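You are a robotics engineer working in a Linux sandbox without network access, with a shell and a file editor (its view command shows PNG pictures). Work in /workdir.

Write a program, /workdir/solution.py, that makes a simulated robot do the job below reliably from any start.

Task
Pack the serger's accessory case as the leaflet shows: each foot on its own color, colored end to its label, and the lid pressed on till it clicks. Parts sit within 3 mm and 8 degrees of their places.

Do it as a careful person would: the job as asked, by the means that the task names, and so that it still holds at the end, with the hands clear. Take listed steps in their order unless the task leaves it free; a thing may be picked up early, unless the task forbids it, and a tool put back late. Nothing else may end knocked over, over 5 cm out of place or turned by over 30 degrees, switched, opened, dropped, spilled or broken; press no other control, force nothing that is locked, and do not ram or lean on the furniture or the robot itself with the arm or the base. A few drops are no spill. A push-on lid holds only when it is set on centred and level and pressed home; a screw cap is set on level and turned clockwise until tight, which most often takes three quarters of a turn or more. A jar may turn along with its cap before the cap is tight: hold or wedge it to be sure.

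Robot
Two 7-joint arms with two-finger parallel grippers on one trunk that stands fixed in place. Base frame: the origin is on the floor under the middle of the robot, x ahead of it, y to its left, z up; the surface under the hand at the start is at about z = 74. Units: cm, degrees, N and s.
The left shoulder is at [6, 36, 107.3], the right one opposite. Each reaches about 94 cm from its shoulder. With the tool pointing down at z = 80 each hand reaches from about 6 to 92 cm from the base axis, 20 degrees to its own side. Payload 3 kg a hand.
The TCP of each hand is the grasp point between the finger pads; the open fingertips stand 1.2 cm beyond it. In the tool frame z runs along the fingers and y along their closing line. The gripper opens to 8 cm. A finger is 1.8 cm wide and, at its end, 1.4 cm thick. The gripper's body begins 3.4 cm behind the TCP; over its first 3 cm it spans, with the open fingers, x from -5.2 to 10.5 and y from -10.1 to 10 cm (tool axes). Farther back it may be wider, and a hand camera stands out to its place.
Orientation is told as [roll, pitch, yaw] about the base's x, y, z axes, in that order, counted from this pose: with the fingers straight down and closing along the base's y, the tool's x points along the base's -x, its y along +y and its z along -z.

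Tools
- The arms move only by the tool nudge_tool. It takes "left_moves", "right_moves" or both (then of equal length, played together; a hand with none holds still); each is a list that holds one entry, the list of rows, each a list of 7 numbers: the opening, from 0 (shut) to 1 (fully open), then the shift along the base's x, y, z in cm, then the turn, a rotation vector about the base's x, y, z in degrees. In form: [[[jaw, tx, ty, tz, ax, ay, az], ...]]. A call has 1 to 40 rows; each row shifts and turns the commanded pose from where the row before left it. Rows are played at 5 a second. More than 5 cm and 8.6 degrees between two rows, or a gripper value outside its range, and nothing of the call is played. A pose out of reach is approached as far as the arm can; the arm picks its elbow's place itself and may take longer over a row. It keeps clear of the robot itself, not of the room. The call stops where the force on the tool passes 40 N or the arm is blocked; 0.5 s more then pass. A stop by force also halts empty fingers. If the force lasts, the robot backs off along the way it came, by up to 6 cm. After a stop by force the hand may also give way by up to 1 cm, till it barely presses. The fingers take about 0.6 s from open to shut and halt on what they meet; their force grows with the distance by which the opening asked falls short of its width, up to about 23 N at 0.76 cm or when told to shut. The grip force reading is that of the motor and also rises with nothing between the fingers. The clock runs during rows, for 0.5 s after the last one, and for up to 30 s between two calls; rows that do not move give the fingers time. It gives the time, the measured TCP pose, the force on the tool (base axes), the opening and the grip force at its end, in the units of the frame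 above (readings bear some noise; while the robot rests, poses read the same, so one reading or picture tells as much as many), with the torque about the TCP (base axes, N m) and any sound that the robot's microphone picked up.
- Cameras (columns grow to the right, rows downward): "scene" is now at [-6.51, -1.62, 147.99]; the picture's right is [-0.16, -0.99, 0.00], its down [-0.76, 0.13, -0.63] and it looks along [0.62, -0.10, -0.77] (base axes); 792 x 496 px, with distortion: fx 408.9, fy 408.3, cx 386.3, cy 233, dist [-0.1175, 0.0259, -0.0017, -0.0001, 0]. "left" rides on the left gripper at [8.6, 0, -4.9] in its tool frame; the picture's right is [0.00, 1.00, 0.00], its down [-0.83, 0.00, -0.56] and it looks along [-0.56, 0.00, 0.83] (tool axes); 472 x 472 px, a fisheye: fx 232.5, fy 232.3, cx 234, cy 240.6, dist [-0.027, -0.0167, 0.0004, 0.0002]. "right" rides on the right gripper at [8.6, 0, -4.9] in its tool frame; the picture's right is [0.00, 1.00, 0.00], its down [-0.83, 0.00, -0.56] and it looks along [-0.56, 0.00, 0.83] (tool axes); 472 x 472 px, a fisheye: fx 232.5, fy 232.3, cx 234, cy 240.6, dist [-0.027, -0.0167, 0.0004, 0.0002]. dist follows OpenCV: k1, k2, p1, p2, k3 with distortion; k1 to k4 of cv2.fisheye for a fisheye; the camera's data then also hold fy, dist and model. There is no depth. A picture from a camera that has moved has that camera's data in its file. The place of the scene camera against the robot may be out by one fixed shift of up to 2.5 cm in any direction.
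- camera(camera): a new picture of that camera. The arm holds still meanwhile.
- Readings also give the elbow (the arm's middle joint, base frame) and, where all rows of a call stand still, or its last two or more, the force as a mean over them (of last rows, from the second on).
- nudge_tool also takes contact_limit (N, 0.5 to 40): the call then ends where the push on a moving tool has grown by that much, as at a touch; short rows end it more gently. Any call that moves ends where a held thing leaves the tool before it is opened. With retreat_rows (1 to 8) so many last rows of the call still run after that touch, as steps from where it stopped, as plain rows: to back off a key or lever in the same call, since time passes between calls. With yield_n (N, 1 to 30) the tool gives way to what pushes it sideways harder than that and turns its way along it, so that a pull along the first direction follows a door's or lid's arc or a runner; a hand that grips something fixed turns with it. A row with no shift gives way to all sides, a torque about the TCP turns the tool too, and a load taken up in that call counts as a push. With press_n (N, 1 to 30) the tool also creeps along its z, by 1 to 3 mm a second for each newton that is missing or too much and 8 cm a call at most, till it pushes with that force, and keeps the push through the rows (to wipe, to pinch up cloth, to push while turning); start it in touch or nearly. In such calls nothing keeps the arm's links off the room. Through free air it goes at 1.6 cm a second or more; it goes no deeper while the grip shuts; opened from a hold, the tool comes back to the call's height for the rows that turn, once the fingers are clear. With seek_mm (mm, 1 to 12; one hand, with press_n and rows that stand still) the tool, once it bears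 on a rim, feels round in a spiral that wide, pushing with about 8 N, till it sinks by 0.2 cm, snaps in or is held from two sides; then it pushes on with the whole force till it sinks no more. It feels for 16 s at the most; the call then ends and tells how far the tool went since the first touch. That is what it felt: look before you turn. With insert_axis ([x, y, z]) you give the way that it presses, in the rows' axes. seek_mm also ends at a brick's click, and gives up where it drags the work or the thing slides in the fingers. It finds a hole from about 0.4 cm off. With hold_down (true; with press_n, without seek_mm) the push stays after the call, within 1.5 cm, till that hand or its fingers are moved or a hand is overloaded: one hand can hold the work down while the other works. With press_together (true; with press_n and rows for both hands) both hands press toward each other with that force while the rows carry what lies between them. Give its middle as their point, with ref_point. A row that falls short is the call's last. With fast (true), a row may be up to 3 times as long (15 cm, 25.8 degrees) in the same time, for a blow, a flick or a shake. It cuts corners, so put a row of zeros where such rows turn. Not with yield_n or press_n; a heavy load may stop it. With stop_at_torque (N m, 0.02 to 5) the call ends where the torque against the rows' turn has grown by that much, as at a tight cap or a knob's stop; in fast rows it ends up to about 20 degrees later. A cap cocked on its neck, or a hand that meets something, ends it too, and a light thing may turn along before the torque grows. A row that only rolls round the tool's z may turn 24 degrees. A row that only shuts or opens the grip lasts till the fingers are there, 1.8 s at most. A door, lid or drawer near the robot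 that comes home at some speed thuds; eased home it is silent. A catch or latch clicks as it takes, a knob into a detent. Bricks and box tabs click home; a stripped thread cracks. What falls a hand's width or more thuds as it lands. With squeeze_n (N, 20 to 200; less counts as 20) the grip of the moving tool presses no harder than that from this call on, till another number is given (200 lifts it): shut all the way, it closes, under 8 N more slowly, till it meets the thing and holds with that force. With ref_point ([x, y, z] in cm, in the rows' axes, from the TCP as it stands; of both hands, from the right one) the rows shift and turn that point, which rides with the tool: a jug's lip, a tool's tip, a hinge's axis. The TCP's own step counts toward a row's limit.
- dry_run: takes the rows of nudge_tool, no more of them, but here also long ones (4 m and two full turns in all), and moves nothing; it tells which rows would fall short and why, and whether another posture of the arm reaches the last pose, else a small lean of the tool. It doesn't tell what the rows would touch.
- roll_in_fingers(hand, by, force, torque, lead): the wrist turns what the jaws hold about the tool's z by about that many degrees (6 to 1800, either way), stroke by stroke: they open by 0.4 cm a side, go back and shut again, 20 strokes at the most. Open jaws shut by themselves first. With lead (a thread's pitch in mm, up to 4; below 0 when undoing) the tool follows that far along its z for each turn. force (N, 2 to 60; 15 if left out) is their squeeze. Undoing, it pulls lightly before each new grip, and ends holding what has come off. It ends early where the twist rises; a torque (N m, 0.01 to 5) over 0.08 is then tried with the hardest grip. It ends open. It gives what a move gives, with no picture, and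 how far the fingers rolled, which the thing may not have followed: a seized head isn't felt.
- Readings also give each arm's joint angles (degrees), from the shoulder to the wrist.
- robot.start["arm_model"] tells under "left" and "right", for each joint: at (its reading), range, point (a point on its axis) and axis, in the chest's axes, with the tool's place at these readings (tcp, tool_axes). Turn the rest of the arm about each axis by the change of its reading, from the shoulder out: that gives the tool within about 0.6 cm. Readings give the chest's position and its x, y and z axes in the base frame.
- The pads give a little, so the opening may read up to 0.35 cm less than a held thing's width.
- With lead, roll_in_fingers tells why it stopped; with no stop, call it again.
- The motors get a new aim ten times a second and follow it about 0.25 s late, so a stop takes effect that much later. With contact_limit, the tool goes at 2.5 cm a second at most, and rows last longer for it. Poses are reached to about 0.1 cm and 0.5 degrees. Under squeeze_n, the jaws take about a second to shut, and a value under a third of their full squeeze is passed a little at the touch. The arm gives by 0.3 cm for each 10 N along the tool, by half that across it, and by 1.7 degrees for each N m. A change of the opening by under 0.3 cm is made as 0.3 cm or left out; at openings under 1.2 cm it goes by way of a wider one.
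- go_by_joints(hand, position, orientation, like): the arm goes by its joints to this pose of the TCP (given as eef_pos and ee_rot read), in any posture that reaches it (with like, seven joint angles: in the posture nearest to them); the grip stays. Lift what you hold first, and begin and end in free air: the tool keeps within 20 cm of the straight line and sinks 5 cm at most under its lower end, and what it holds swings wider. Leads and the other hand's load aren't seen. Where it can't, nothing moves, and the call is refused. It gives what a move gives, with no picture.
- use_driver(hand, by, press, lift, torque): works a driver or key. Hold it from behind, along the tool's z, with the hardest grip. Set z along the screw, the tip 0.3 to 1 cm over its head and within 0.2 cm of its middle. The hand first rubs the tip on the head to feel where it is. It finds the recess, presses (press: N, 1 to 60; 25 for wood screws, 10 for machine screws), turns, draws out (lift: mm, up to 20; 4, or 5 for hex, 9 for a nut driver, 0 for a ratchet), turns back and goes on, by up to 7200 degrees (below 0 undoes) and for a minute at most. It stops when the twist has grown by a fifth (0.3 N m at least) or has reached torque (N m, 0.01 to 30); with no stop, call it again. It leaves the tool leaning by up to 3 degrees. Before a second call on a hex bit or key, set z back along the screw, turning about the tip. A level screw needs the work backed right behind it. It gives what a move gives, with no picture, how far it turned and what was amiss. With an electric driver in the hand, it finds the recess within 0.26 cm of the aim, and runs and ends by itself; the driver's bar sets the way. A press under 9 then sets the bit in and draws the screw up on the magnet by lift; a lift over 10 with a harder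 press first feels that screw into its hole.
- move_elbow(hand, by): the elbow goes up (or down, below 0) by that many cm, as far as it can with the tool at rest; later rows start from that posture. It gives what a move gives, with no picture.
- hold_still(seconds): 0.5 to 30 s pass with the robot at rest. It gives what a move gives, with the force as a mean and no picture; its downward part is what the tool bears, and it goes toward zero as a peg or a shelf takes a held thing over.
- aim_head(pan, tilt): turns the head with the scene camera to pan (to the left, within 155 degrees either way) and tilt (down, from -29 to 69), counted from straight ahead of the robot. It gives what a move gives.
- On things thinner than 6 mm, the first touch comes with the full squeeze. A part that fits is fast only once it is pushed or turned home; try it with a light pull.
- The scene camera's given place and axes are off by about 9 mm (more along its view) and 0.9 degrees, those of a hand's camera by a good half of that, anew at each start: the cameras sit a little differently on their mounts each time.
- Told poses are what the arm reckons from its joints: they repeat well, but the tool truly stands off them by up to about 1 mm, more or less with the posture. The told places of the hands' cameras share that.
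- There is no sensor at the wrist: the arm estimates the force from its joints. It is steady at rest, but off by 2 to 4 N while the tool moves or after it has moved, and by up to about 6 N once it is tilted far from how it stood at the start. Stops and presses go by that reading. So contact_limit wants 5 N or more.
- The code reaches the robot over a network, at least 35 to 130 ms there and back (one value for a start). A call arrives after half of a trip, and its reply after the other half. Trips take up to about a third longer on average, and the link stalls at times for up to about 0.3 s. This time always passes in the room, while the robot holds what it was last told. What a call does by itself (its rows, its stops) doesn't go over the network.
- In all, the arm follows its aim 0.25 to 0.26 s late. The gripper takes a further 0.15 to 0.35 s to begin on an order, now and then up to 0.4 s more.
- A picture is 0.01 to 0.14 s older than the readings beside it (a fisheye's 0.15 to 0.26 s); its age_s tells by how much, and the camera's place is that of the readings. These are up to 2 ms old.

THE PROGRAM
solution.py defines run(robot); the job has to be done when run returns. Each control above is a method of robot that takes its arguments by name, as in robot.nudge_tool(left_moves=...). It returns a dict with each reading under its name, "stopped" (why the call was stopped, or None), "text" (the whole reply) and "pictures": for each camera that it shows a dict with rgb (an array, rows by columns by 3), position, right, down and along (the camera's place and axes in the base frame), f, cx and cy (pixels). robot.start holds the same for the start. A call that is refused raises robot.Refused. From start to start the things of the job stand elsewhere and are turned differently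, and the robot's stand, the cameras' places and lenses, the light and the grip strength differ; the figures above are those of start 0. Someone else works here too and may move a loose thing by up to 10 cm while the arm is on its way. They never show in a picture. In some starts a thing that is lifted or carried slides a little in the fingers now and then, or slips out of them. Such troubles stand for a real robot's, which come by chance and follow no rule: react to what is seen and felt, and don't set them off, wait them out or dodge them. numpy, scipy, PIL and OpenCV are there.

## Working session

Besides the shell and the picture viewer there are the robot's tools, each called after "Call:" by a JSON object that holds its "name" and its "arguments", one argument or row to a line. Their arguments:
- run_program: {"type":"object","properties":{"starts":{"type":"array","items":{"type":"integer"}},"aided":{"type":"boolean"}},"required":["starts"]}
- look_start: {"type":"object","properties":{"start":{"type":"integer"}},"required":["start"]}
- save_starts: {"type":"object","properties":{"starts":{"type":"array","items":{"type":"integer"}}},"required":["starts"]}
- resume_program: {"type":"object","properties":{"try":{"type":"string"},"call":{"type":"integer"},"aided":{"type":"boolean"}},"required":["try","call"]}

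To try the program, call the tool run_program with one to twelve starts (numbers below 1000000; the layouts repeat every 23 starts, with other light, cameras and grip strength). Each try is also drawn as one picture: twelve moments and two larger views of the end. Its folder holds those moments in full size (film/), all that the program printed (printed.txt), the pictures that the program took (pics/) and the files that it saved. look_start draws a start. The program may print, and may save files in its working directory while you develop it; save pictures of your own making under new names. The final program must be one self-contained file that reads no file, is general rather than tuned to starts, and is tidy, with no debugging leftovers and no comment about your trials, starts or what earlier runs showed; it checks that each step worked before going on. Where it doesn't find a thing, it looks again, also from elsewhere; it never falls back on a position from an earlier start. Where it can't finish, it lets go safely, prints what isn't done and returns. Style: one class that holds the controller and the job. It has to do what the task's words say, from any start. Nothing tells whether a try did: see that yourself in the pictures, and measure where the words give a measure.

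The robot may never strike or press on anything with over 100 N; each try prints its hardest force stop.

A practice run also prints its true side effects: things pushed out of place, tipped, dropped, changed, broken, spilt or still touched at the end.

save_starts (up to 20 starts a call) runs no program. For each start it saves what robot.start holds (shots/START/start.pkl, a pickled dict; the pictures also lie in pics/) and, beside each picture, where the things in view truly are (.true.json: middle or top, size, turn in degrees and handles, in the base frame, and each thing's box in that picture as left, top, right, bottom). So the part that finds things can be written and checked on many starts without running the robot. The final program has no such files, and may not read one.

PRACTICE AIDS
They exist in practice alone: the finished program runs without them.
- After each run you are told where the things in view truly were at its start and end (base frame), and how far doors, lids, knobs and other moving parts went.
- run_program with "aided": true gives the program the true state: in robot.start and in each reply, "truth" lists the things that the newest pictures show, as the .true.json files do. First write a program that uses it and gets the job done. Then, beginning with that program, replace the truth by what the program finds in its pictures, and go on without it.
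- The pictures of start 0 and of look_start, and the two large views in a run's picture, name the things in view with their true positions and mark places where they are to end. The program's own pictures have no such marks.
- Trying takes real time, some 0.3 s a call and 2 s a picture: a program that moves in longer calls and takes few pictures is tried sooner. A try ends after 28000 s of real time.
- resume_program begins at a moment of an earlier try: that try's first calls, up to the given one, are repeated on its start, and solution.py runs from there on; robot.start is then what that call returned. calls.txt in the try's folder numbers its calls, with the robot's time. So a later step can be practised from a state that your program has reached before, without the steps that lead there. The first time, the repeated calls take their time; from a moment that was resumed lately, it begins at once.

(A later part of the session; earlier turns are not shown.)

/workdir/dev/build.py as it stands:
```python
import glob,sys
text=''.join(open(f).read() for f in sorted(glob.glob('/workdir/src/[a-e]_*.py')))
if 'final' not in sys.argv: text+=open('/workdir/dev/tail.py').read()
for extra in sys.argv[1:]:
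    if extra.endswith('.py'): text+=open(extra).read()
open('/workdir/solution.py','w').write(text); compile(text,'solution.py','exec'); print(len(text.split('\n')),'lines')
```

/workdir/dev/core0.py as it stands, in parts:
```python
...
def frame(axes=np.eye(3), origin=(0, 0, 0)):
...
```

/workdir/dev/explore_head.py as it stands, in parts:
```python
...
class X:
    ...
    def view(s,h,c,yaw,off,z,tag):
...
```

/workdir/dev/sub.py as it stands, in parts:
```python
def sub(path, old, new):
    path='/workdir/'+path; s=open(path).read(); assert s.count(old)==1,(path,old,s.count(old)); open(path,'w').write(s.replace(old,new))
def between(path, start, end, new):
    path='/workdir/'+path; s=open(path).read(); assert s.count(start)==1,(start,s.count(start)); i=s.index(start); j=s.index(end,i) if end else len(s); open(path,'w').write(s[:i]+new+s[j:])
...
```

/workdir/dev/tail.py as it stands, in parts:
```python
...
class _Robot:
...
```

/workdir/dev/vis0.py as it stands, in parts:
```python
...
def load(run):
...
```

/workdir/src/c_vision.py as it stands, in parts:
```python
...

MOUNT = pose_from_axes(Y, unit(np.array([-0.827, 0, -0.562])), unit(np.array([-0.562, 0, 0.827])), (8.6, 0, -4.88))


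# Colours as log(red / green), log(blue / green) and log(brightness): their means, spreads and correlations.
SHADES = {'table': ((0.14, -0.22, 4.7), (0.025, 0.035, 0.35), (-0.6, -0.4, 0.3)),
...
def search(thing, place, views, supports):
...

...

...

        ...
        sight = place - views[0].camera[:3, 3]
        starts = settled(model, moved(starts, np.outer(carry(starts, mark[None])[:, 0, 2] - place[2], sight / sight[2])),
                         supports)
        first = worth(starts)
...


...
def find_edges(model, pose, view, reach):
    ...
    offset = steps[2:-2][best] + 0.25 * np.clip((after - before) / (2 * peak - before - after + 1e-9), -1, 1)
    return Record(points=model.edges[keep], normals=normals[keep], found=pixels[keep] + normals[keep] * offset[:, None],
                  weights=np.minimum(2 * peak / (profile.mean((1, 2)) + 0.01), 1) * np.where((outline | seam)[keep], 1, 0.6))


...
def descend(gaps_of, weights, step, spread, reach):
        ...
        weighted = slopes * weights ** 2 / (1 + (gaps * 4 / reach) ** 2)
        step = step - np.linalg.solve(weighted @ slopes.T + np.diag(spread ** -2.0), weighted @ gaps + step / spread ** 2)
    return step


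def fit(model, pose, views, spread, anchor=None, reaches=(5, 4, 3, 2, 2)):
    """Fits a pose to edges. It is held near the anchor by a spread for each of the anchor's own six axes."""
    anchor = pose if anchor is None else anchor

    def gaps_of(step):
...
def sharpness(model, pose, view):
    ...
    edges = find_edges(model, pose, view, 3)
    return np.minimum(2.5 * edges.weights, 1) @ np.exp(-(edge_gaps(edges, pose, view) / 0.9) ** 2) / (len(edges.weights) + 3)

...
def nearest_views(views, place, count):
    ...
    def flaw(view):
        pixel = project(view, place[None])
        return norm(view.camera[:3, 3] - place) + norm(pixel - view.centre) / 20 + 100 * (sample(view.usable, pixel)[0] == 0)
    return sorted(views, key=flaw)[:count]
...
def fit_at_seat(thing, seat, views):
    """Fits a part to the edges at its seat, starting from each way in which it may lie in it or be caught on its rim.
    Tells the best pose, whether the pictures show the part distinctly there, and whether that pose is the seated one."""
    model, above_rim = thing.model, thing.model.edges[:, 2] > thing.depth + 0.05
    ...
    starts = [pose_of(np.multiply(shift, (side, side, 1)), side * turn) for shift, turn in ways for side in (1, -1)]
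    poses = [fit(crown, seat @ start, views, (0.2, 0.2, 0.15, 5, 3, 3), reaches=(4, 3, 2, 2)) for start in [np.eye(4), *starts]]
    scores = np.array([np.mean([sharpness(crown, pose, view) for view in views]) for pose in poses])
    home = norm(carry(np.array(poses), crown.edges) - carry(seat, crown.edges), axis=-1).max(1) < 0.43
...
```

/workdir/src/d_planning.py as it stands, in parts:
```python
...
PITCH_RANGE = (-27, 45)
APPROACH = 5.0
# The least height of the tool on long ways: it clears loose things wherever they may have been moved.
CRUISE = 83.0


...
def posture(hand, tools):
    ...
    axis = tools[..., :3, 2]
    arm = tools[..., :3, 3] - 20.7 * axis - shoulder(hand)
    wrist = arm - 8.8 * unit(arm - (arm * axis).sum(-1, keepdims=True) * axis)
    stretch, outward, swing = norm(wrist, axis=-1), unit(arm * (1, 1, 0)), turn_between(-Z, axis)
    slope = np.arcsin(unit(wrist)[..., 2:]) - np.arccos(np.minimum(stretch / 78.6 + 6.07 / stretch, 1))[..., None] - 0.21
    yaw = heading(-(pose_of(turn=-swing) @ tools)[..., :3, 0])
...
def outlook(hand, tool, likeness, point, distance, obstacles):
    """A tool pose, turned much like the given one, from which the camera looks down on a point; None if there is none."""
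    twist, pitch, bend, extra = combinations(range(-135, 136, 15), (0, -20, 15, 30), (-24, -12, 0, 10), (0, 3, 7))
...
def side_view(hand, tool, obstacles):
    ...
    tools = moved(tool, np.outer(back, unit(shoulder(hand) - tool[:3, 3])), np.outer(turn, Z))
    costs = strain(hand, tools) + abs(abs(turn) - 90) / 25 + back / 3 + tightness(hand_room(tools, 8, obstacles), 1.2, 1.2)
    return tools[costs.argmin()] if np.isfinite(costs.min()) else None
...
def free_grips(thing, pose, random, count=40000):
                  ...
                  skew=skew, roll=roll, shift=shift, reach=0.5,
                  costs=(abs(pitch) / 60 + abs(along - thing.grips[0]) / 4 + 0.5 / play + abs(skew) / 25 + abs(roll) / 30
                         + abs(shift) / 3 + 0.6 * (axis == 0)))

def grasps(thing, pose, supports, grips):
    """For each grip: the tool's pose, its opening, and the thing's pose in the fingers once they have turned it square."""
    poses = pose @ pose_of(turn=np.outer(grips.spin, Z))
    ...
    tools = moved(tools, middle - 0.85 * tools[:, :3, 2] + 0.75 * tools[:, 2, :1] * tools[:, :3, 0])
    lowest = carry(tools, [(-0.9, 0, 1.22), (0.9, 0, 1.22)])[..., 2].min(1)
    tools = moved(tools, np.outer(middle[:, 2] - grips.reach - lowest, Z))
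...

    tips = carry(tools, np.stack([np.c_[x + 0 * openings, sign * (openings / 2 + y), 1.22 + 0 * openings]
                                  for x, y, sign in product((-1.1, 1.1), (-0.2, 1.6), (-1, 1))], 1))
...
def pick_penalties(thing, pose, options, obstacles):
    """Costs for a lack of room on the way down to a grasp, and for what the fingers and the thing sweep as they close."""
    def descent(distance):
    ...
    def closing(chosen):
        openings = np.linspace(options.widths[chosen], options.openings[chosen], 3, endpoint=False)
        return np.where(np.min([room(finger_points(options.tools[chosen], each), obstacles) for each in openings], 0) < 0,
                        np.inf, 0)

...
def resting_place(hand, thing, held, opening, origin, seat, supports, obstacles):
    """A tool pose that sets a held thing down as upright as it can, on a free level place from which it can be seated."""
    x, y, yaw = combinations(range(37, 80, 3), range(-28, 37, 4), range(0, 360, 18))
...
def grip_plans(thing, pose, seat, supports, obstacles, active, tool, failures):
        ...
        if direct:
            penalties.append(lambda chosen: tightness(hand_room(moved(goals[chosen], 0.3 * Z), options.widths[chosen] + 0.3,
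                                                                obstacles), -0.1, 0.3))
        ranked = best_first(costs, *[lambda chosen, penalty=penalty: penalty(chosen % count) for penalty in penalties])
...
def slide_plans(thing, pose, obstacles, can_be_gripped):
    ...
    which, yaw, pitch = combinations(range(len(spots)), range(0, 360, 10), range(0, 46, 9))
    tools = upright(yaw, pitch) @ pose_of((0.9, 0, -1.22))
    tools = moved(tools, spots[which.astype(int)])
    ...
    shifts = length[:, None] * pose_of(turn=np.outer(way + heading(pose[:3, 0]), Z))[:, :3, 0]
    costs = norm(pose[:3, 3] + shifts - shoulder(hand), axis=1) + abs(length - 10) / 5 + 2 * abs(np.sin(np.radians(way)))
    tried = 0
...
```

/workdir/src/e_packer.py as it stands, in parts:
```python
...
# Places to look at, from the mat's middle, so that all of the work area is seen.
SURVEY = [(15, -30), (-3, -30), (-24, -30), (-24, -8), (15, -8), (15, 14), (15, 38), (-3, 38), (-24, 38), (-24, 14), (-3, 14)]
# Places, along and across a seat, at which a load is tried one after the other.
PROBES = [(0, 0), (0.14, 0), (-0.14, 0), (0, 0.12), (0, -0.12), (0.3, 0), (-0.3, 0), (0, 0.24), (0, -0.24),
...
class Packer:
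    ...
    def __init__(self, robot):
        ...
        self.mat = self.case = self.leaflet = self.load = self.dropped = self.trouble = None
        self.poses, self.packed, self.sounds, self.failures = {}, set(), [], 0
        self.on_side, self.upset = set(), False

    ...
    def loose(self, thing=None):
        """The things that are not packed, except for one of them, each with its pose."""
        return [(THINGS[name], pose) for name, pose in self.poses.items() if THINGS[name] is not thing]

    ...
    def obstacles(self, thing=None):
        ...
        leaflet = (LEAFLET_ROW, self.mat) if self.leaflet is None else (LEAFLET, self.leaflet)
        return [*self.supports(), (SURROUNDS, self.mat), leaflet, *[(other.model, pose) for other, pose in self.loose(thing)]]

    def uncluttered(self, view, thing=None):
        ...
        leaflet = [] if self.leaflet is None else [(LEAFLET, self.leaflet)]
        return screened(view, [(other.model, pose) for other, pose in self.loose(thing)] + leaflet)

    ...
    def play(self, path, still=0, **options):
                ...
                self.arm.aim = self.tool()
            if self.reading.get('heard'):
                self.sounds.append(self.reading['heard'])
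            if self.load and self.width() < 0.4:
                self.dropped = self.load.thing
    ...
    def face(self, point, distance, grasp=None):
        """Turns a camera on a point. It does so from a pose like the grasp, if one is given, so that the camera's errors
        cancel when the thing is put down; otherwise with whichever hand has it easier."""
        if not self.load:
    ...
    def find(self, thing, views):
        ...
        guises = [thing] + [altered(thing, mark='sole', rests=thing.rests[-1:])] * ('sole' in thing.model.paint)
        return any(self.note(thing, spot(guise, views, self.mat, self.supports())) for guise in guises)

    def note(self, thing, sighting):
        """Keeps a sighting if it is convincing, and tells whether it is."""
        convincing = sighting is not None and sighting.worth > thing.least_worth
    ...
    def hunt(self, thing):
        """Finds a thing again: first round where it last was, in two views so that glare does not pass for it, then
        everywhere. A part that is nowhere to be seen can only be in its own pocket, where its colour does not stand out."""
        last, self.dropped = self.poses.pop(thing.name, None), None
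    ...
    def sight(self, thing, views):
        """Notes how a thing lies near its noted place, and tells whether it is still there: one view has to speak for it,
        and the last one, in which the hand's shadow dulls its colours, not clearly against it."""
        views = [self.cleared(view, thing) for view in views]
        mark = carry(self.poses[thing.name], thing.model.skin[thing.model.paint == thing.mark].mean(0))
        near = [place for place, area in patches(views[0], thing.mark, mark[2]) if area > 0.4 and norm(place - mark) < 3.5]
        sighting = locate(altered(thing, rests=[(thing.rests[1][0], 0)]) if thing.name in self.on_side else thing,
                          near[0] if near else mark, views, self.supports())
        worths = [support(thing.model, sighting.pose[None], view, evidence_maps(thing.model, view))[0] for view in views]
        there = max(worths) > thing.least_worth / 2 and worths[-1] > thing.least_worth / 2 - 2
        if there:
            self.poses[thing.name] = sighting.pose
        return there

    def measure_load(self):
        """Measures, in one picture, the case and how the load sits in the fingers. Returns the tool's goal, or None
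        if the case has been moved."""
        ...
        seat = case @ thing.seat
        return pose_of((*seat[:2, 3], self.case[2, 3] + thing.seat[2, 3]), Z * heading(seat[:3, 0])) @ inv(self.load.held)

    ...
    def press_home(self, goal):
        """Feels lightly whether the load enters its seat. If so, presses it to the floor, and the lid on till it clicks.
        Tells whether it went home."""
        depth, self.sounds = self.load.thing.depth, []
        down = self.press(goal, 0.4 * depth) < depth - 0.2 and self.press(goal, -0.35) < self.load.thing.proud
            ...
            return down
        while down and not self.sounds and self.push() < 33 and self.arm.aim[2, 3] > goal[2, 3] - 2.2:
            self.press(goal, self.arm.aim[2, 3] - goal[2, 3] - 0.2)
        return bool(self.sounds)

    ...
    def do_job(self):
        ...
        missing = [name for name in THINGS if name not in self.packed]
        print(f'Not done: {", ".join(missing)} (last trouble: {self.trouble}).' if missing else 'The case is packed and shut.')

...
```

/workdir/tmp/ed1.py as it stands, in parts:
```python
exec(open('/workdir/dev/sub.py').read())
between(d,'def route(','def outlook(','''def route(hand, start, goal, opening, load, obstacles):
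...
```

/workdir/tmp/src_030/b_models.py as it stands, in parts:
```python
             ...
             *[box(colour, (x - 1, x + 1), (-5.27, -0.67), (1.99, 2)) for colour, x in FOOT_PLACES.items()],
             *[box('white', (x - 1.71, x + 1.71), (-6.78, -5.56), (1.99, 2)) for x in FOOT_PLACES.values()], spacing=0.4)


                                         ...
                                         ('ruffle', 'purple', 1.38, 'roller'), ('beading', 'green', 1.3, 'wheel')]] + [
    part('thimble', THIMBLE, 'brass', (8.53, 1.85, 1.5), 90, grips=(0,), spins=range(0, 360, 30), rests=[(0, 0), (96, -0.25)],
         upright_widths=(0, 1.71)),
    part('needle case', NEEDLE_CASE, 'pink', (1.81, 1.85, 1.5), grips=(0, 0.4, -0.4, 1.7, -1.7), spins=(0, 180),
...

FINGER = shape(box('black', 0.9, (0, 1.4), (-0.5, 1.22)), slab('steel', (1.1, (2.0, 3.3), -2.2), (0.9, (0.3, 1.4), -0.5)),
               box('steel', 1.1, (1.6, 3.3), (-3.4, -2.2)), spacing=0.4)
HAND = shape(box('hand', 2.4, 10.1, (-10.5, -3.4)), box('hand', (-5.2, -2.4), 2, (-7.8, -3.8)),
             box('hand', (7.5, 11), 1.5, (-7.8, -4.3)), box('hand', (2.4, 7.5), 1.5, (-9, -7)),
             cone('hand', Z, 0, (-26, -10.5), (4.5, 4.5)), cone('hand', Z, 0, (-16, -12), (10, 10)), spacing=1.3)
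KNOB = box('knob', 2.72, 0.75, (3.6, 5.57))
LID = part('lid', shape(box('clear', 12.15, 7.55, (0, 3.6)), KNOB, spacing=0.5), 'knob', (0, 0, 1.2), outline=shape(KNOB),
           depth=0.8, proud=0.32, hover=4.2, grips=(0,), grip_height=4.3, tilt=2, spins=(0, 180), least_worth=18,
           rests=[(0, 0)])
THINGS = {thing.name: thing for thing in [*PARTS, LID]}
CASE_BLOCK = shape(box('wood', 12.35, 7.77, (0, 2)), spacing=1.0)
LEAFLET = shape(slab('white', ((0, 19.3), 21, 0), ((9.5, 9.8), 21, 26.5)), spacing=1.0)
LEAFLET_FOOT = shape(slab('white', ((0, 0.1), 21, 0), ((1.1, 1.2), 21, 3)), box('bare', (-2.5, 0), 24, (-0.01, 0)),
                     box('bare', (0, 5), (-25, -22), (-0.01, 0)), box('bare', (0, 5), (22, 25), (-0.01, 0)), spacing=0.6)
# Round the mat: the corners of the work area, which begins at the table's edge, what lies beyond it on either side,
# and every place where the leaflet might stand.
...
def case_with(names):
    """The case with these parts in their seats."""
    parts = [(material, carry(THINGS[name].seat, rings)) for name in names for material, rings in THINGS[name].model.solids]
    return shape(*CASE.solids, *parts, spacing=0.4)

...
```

```bash
cd /workdir && rm -rf tmp/src_033 && cp -r src tmp/src_033 && cat > tmp/ed2.py <<'EOF'
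exec(open('/workdir/dev/sub.py').read())
# models
sub(b,'''for x in FOOT_PLACES.values()], spacing=0.4)''','''for x in FOOT_PLACES.values()],
             spacing=0.4)''')
sub(b,'''spins=range(0, 360, 30), rests=[(0, 0), (96, -0.25)],
         upright_widths=(0, 1.71)),''','''spins=range(0, 360, 30),
         rests=[(0, 0), (96, -0.25)], upright_widths=(0, 1.71)),''')
sub(b,'''FINGER = shape(box('black', 0.9, (0, 1.4), (-0.5, 1.22)), slab('steel', (1.1, (2.0, 3.3), -2.2), (0.9, (0.3, 1.4), -0.5)),
               box''','''FINGER = shape(box('black', 0.9, (0, 1.4), (-0.5, FINGERTIP)),
               slab('steel', (1.1, (2.0, 3.3), -2.2), (0.9, (0.3, 1.4), -0.5)),
               box''')
between(b,'''KNOB = box(''','''THINGS = {''','''''')
sub(b,'''

FINGER = shape(''','''
KNOB = box('knob', 2.72, 0.75, (3.6, 5.57))
LID = part('lid', shape(box('clear', 12.15, 7.55, (0, 3.6)), KNOB, spacing=0.5), 'knob', (0, 0, 1.2),
           outline=shape(KNOB), depth=0.8, proud=0.32, hover=4.2, grips=(0,), grip_height=4.3, tilt=2, spins=(0, 180),
           least_worth=18, rests=[(0, 0)])
THINGS = {thing.name: thing for thing in [*PARTS, LID]}

# The gripper in the tool frame.
FINGERTIP = 1.22
FINGER = shape(''')
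sub(b,'''spacing=1.3)
THINGS = {thing.name: thing for thing in [*PARTS, LID]}
CASE_BLOCK''','''spacing=1.3)

CASE_BLOCK''')
sub(b,'''box('bare', (0, 5), (22, 25), (-0.01, 0)), spacing=0.6)''','''box('bare', (0, 5), (22, 25), (-0.01, 0)),
                     spacing=0.6)''')
sub(b,'''    parts = [(material, carry(THINGS[name].seat, rings)) for name in names for material, rings in THINGS[name].model.solids]''','''    parts = [(material, carry(THINGS[name].seat, rings))
             for name in names for material, rings in THINGS[name].model.solids]''')
# vision
sub(c,'''        starts = settled(model, moved(starts, np.outer(carry(starts, mark[None])[:, 0, 2] - place[2], sight / sight[2])),
                         supports)''','''        higher = carry(starts, mark[None])[:, 0, 2] - place[2]
        starts = settled(model, moved(starts, np.outer(higher, sight / sight[2])), supports)''')
sub(c,'''    return Record(points=model.edges[keep], normals=normals[keep], found=pixels[keep] + normals[keep] * offset[:, None],
                  weights=np.minimum(2 * peak / (profile.mean((1, 2)) + 0.01), 1) * np.where((outline | seam)[keep], 1, 0.6))''','''    contrast = np.minimum(2 * peak / (profile.mean((1, 2)) + 0.01), 1)
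    return Record(points=model.edges[keep], normals=normals[keep], found=pixels[keep] + normals[keep] * offset[:, None],
                  weights=contrast * np.where((outline | seam)[keep], 1, 0.6))''')
sub(c,'''        step = step - np.linalg.solve(weighted @ slopes.T + np.diag(spread ** -2.0), weighted @ gaps + step / spread ** 2)''','''        curvature = weighted @ slopes.T + np.diag(spread ** -2.0)
        step = step - np.linalg.solve(curvature, weighted @ gaps + step / spread ** 2)''')
sub(c,'''    return np.minimum(2.5 * edges.weights, 1) @ np.exp(-(edge_gaps(edges, pose, view) / 0.9) ** 2) / (len(edges.weights) + 3)''','''    matches = np.exp(-(edge_gaps(edges, pose, view) / 0.9) ** 2)
    return np.minimum(2.5 * edges.weights, 1) @ matches / (len(matches) + 3)''')
sub(c,'''        return norm(view.camera[:3, 3] - place) + norm(pixel - view.centre) / 20 + 100 * (sample(view.usable, pixel)[0] == 0)''','''        hidden = sample(view.usable, pixel)[0] == 0
        return norm(view.camera[:3, 3] - place) + norm(pixel - view.centre) / 20 + 100 * hidden''')
sub(c,'''whether the pictures show the part distinctly there, and whether that pose is the seated one."""''','''whether the pictures show the part distinctly there, and whether it is the seated one."""''')
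sub(c,'''    poses = [fit(crown, seat @ start, views, (0.2, 0.2, 0.15, 5, 3, 3), reaches=(4, 3, 2, 2)) for start in [np.eye(4), *starts]]''','''    poses = [fit(crown, seat @ start, views, (0.2, 0.2, 0.15, 5, 3, 3), reaches=(4, 3, 2, 2))
             for start in [np.eye(4), *starts]]''')
sub(c,'''def fit(model, pose, views, spread, anchor=None, reaches=(5, 4, 3, 2, 2)):
    """Fits a pose to edges. It is held near the anchor by a spread for each of the anchor's own six axes."""
    anchor = pose if anchor is None else anchor
''','''def fit(model, anchor, views, spread, reaches=(5, 4, 3, 2, 2)):
    """Fits a pose to edges. It is held near the anchor by a spread for each of the anchor's own six axes."""
    pose = anchor
''')
sub(c,'''(8.6, 0, -4.88))


# Colours''','''(8.6, 0, -4.88))

# Colours''')
# planning
sub(d,'''APPROACH = 5.0
''','''APPROACH = 5.0
# From the wrist's centre to the TCP, and from that centre to the forearm's end.
TOOL_LENGTH, WRIST_OFFSET = 20.7, 8.8
''')
sub(d,'''    arm = tools[..., :3, 3] - 20.7 * axis - shoulder(hand)
    wrist = arm - 8.8 * unit''','''    arm = tools[..., :3, 3] - TOOL_LENGTH * axis - shoulder(hand)
    wrist = arm - WRIST_OFFSET * unit''')
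sub(d,'''    slope = np.arcsin(unit(wrist)[..., 2:]) - np.arccos(np.minimum(stretch / 78.6 + 6.07 / stretch, 1))[..., None] - 0.21''','''    fold = np.arccos(np.minimum(stretch / 78.6 + 6.07 / stretch, 1)) + 0.21
    slope = np.arcsin(unit(wrist)[..., 2:]) - fold[..., None]''')
sub(d,'''"""A tool pose, turned much like the given one, from which the camera looks down on a point; None if there is none."""''','''"""A tool pose, turned much like the given one, from which the camera looks down on a point, or None."""''')
sub(d,'''    costs = strain(hand, tools) + abs(abs(turn) - 90) / 25 + back / 3 + tightness(hand_room(tools, 8, obstacles), 1.2, 1.2)''','''    costs = (strain(hand, tools) + abs(abs(turn) - 90) / 25 + back / 3
             + tightness(hand_room(tools, 8, obstacles), 1.2, 1.2))''')
sub(d,'''                  costs=(abs(pitch) / 60 + abs(along - thing.grips[0]) / 4 + 0.5 / play + abs(skew) / 25 + abs(roll) / 30
                         + abs(shift) / 3 + 0.6 * (axis == 0)))''','''                  costs=(abs(pitch) / 60 + abs(along - thing.grips[0]) / 4 + 0.5 / play + abs(skew) / 25
                         + abs(roll) / 30 + abs(shift) / 3 + 0.6 * (axis == 0)))''')
sub(d,'''and the thing's pose in the fingers once they have turned it square."""''','''and the thing's pose in the fingers once they have squared it."""''')
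sub(d,'''"""Costs for a lack of room on the way down to a grasp, and for what the fingers and the thing sweep as they close."""''','''"""Costs for a lack of room on the way down to a grasp, and for what fingers and thing sweep as the jaws close."""''')
sub(d,'''        return np.where(np.min([room(finger_points(options.tools[chosen], each), obstacles) for each in openings], 0) < 0,
                        np.inf, 0)''','''        gaps = [room(finger_points(options.tools[chosen], each), obstacles) for each in openings]
        return np.where(np.min(gaps, 0) < 0, np.inf, 0)''')
sub(d,'''"""A tool pose that sets a held thing down as upright as it can, on a free level place from which it can be seated."""''','''"""A tool pose that sets a held thing down as upright as it can, on a free level place whence it can be seated."""''')
sub(d,'''            penalties.append(lambda chosen: tightness(hand_room(moved(goals[chosen], 0.3 * Z), options.widths[chosen] + 0.3,
                                                                obstacles), -0.1, 0.3))''','''            penalties.append(lambda chosen: tightness(
                hand_room(moved(goals[chosen], 0.3 * Z), options.widths[chosen] + 0.3, obstacles), -0.1, 0.3))''')
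sub(d,'''    costs = norm(pose[:3, 3] + shifts - shoulder(hand), axis=1) + abs(length - 10) / 5 + 2 * abs(np.sin(np.radians(way)))''','''    costs = (norm(pose[:3, 3] + shifts - shoulder(hand), axis=1) + abs(length - 10) / 5
             + 2 * abs(np.sin(np.radians(way))))''')
sub(d,'''[(-0.9, 0, 1.22), (0.9, 0, 1.22)]''','''[(-0.9, 0, FINGERTIP), (0.9, 0, FINGERTIP)]''')
sub(d,'''sign * (openings / 2 + y), 1.22 + 0 * openings]''','''sign * (openings / 2 + y), FINGERTIP + 0 * openings]''')
sub(d,'''pose_of((0.9, 0, -1.22))''','''pose_of((0.9, 0, -FINGERTIP))''')
# job
sub(e,'''(15, 14), (15, 38), (-3, 38), (-24, 38), (-24, 14), (-3, 14)]''','''(15, 14),
          (15, 38), (-3, 38), (-24, 38), (-24, 14), (-3, 14)]''')
sub(e,'''        return [*self.supports(), (SURROUNDS, self.mat), leaflet, *[(other.model, pose) for other, pose in self.loose(thing)]]''','''        return [*self.supports(), (SURROUNDS, self.mat), leaflet, *self.loose(thing)]''')
sub(e,'''        """The things that are not packed, except for one of them, each with its pose."""
        return [(THINGS[name], pose) for name, pose in self.poses.items() if THINGS[name] is not thing]''','''        """The models of the things that are not packed, except for one of them, each with its pose."""
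        return [(THINGS[name].model, pose) for name, pose in self.poses.items() if THINGS[name] is not thing]''')
sub(e,'''        return screened(view, [(other.model, pose) for other, pose in self.loose(thing)] + leaflet)''','''        return screened(view, self.loose(thing) + leaflet)''')
sub(e,'''        """Turns a camera on a point. It does so from a pose like the grasp, if one is given, so that the camera's errors
        cancel when''','''        """Turns a camera on a point. It does so from a pose like the grasp, if one is given, so that its errors
        cancel when''')
sub(e,'''        everywhere. A part that is nowhere to be seen can only be in its own pocket, where its colour does not stand out."""''','''        everywhere. A part that is still not found is next looked for in its own pocket, where its colour blends in."""''')
between(e,'''        """Notes how a thing lies near its noted place''','''    def measure_load''','''        """Notes how a thing lies near its noted place, and tells whether it is still there: one view has to speak for
        it, and the last one, in which the hand's shadow dulls its colours, not clearly against it."""
        views, model = [self.cleared(view, thing) for view in views], thing.model
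        mark = carry(self.poses[thing.name], model.skin[model.paint == thing.mark].mean(0))
        near = [place for place, area in patches(views[0], thing.mark, mark[2])
                if area > 0.4 and norm(place - mark) < 3.5]
        guise = altered(thing, rests=[(thing.rests[1][0], 0)]) if thing.name in self.on_side else thing
        pose = locate(guise, near[0] if near else mark, views, self.supports()).pose
        worths = [support(model, pose[None], view, evidence_maps(model, view))[0] for view in views]
        there = max(worths) > thing.least_worth / 2 and worths[-1] > thing.least_worth / 2 - 2
        if there:
            self.poses[thing.name] = pose
        return there

''')
sub(e,'''        return pose_of((*seat[:2, 3], self.case[2, 3] + thing.seat[2, 3]), Z * heading(seat[:3, 0])) @ inv(self.load.held)''','''        level = pose_of((*seat[:2, 3], self.case[2, 3] + thing.seat[2, 3]), Z * heading(seat[:3, 0]))
        return level @ inv(self.load.held)''')
sub(e,'''        """Feels lightly whether the load enters its seat. If so, presses it to the floor, and the lid on till it clicks.
        Tells whether it went home."""
        depth, self.sounds = self.load.thing.depth, []''','''        """Feels lightly whether the load enters its seat. If so, presses it to the floor, and the lid on till it
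        clicks. Tells whether it went home."""
        depth, self.clicked = self.load.thing.depth, False''')
sub(e,'''while down and not self.sounds and''','''while down and not self.clicked and''')
sub(e,'''        return bool(self.sounds)''','''        return self.clicked''')
sub(e,'''            if self.reading.get('heard'):
                self.sounds.append(self.reading['heard'])
''','''            self.clicked |= any(sound in str(self.reading.get('heard')) for sound in ('click', 'snap'))
''')
sub(e,'''        self.poses, self.packed, self.sounds, self.failures = {}, set(), [], 0
        self.on_side, self.upset = set(), False''','''        self.poses, self.packed, self.on_side = {}, set(), set()
        self.failures, self.upset, self.clicked = 0, False, False''')
sub(e,'''        print(f'Not done: {", ".join(missing)} (last trouble: {self.trouble}).' if missing else 'The case is packed and shut.')''','''        if missing:
            print(f'Not done: {", ".join(missing)} (last trouble: {self.trouble}).')
        else:
            print('The case is packed and shut.')''')
sub(e,'''        return any(self.note(thing, spot(guise, views, self.mat, self.supports())) for guise in guises)

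    def note(self, thing, sighting):
        """Keeps a sighting if it is convincing, and tells whether it is."""''','''        return any(self.note(thing, spot(guise, views, self.mat, self.supports())) for guise in guises)

    def note(self, thing, sighting):
        """Keeps a sighting if it is convincing, and tells whether it is."""''')
EOF
python3 tmp/ed2.py && awk '{ if (length($0)>120) print FILENAME":"FNR": "$0 }' src/*.py; grep -n "anchor=" src/*.py; grep -n "sounds" src/*.py dev/*.py; cat dev/mkexp.py
```

```text
"""python3 dev/mkexp.py body.py RUN:CALL ... : dev build + restored states (picked by the joint angles) + experiment(p) in body.py"""
import pickle,sys,base64,subprocess
body=sys.argv[1]; _jobs=sys.argv[2:]
exec(open('/workdir/dev/vis0.py').read())
S=[]
for job in _jobs:
    _run,i=job.split(':'); L=load(_run); e=dict([l for l in L if l['call']>=int(i)][0]); e.pop('picture'); e['packed']=set(e['packed'])
    e['cal']={l['hand']:(l['mount'],l['tint']) for l in L}; S.append(e); print(_run,'resume at call',e['call']-1)
open('/workdir/tmp/_state.py','w').write('''
import base64 as _b
_ALL=_pickle.loads(_b.b64decode(%r))
def restore(robot):
    global _S
    r=_Robot(robot); p=Packer.__new__(Packer); start=robot.start
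    _S=min(_ALL,key=lambda e:norm(np.subtract(e['joints'],start[e['hand']+'_joint angles'])))
    pics={h:r.camera(camera=h)['pictures'][h] for h in SIDES}
    r.start=dict(start,pictures=pics); Packer.__init__(p,r)
    for h in SIDES:
        p.hands[h].mount,p.hands[h].tint=_S['cal'][h]; p.hands[h].opening=start[h+'_grip_width']
    p.hand=_S['hand']; p.case,p.mat,p.leaflet,p.poses,p.packed=[_S[k] for k in('case','mat','leaflet','poses','packed')]
    if _S['held'] is not None: p.load=Record(thing=THINGS[_S['thing']],held=_S['held'],origin=None); p.arm.opening=0
    return p
def run(robot):
    try: experiment(restore(robot))
    except Exception: _tb.print_exc(file=_sys.stdout)
'''%base64.b64encode(pickle.dumps(S)))
subprocess.run(['python3','/workdir/dev/build.py','/workdir/tmp/_state.py',body])
```

```bash
cd /workdir && python3 dev/build.py && OMP_NUM_THREADS=1 python3 tmp/far1.py | head -8 && OMP_NUM_THREADS=1 timeout 500 python3 dev/bench2.py 030_start81 030_start91 | cut -c1-200
```

```text
1728 lines
030_start78 tool [82.39  15.286 82.724] tw 147.6408740134341 leaflet [ 85.469 -11.149  73.985] 0.14465917509789425 thing [90.638 15.418 73.995]
 plan [90.532 15.504 80.831] str 69.7 tw -154 gap [0.794] route True
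    0 0 [(1.6, 69.2), (-1.27, 69.3), (0.79, 69.7)]
    6 0 [(1.6, 66.2), (1.6, 63.6), (0.79, 69.7)]
    14 0 [(1.6, 65.8), (1.6, 56.0), (0.79, 69.7)]
    14 9 [(1.6, 65.6), (1.6, 55.4), (0.79, 69.7)]
 plan [90.502 16.107 80.843] str 69.2 tw -154 gap [1.371] route True
    0 0 [(1.6, 69.2), (-0.88, 69.1), (1.37, 69.2)]
multiprocessing.pool.RemoteTraceback: 
"""
Traceback (most recent call last):
  File "/workdir/dev/bench2.py", line 25, in do
    if ok2 and not shifted: rows.append((th.name,ta['tilt'],*x[0],*x[1:3],got[-1].worth,oncase))
                                                                          ~~~^^^^
IndexError: list index out of range
"""

The above exception was the direct cause of the following exception:

Traceback (most recent call last):
  File "/workdir/dev/bench2.py", line 30, in <module>
    for r,rows in p.imap(do,runs):
                  ~~~~~~^^^^^^^^^
IndexError: list index out of range
```

```bash
cd /workdir && sed -i 's/got\[-1\].worth,oncase/0,oncase/' dev/bench2.py && OMP_NUM_THREADS=1 timeout 500 python3 dev/bench2.py 030_start81 030_start91 | cut -c1-200
```

```text
start81 65 piping foot ok [ True] [ True] moved False w [] | err [0.08 0.01 0.2 ] dyaw -2.0 tilt 6/0 | err [0.11 0.14 0.17] dyaw -1.2 tilt 6/0
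start81 101 piping foot ok [ True] [ True] moved False w [] | err [0.16 0.03 0.03] dyaw -2.2 tilt 2/0 | err [0.22 0.13 0.02] dyaw -4.3 tilt 3/0
start81 137 piping foot ok [ True] [ True] moved False w [] | err [0.14 0.12 0.15] dyaw 1.0 tilt 5/0 | err [0.2  0.12 0.04] dyaw -4.8 tilt 5/0
start81 267 ruffle foot ok [False] [False] moved False w [] | err [9.34 2.19 0.53] dyaw -1.9 tilt 11/0 | err [9.34 2.19 0.53] dyaw -1.9 tilt 11/0
start91 439 beading foot ok [ True] [ True] moved False w [] | err [-0.11  0.06  0.47] dyaw -1.3 tilt 9/15 | err [-0.07  0.02  0.26] dyaw -1.5 tilt 6/15
piping foot       9 mean [ 0.12  0.09  0.06 -1.83  3.39  0.  ] sd [0.06 0.04 0.06 1.8  2.19 0.  ] minw 0.0
elastic foot      2 mean [ 0.09 -0.05 -0.02 -0.32  0.    0.  ] sd [0.11 0.02 0.01 0.48 0.   0.  ] minw 0.0
blind hem foot   13 mean [-0.04  0.02  0.05  0.07  0.    0.  ] sd [0.04 0.04 0.   0.3  0.   0.  ] minw 0.0
cording foot      2 mean [-0.04  0.01 -0.02 -0.47  0.    0.  ] sd [0.12 0.02 0.01 0.65 0.   0.  ] minw 0.0
ruffle foot       1 mean [-0.02  0.02 -0.01  0.55  0.01  0.  ] sd [0. 0. 0. 0. 0. 0.] minw 0.0
beading foot      2 mean [ 0.14 -0.    0.02 -1.02  0.01  0.  ] sd [0.12 0.02 0.01 0.39 0.   0.  ] minw 0.0
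thimble           2 mean [0.05 0.06 0.01 0.   0.   0.  ] sd [0.04 0.05 0.01 0.   0.   0.  ] minw 0.0
needle case       4 mean [ 0.    0.01  0.02 -0.64  0.    0.  ] sd [0.06 0.09 0.02 0.41 0.   0.  ] minw 0.0
oil bottle        2 mean [ 0.11  0.01  0.04 -0.64  0.    0.  ] sd [0.05 0.06 0.01 0.1  0.   0.  ] minw 0.0
needle inserter   2 mean [-0.03  0.05 -0.   -0.35  0.    0.  ] sd [0.07 0.02 0.02 0.27 0.   0.  ] minw 0.0
looper brush      8 mean [-0.05 -0.01 -0.07 -0.33  0.01  0.  ] sd [0.11 0.07 0.01 0.26 0.   0.  ] minw 0.0
```

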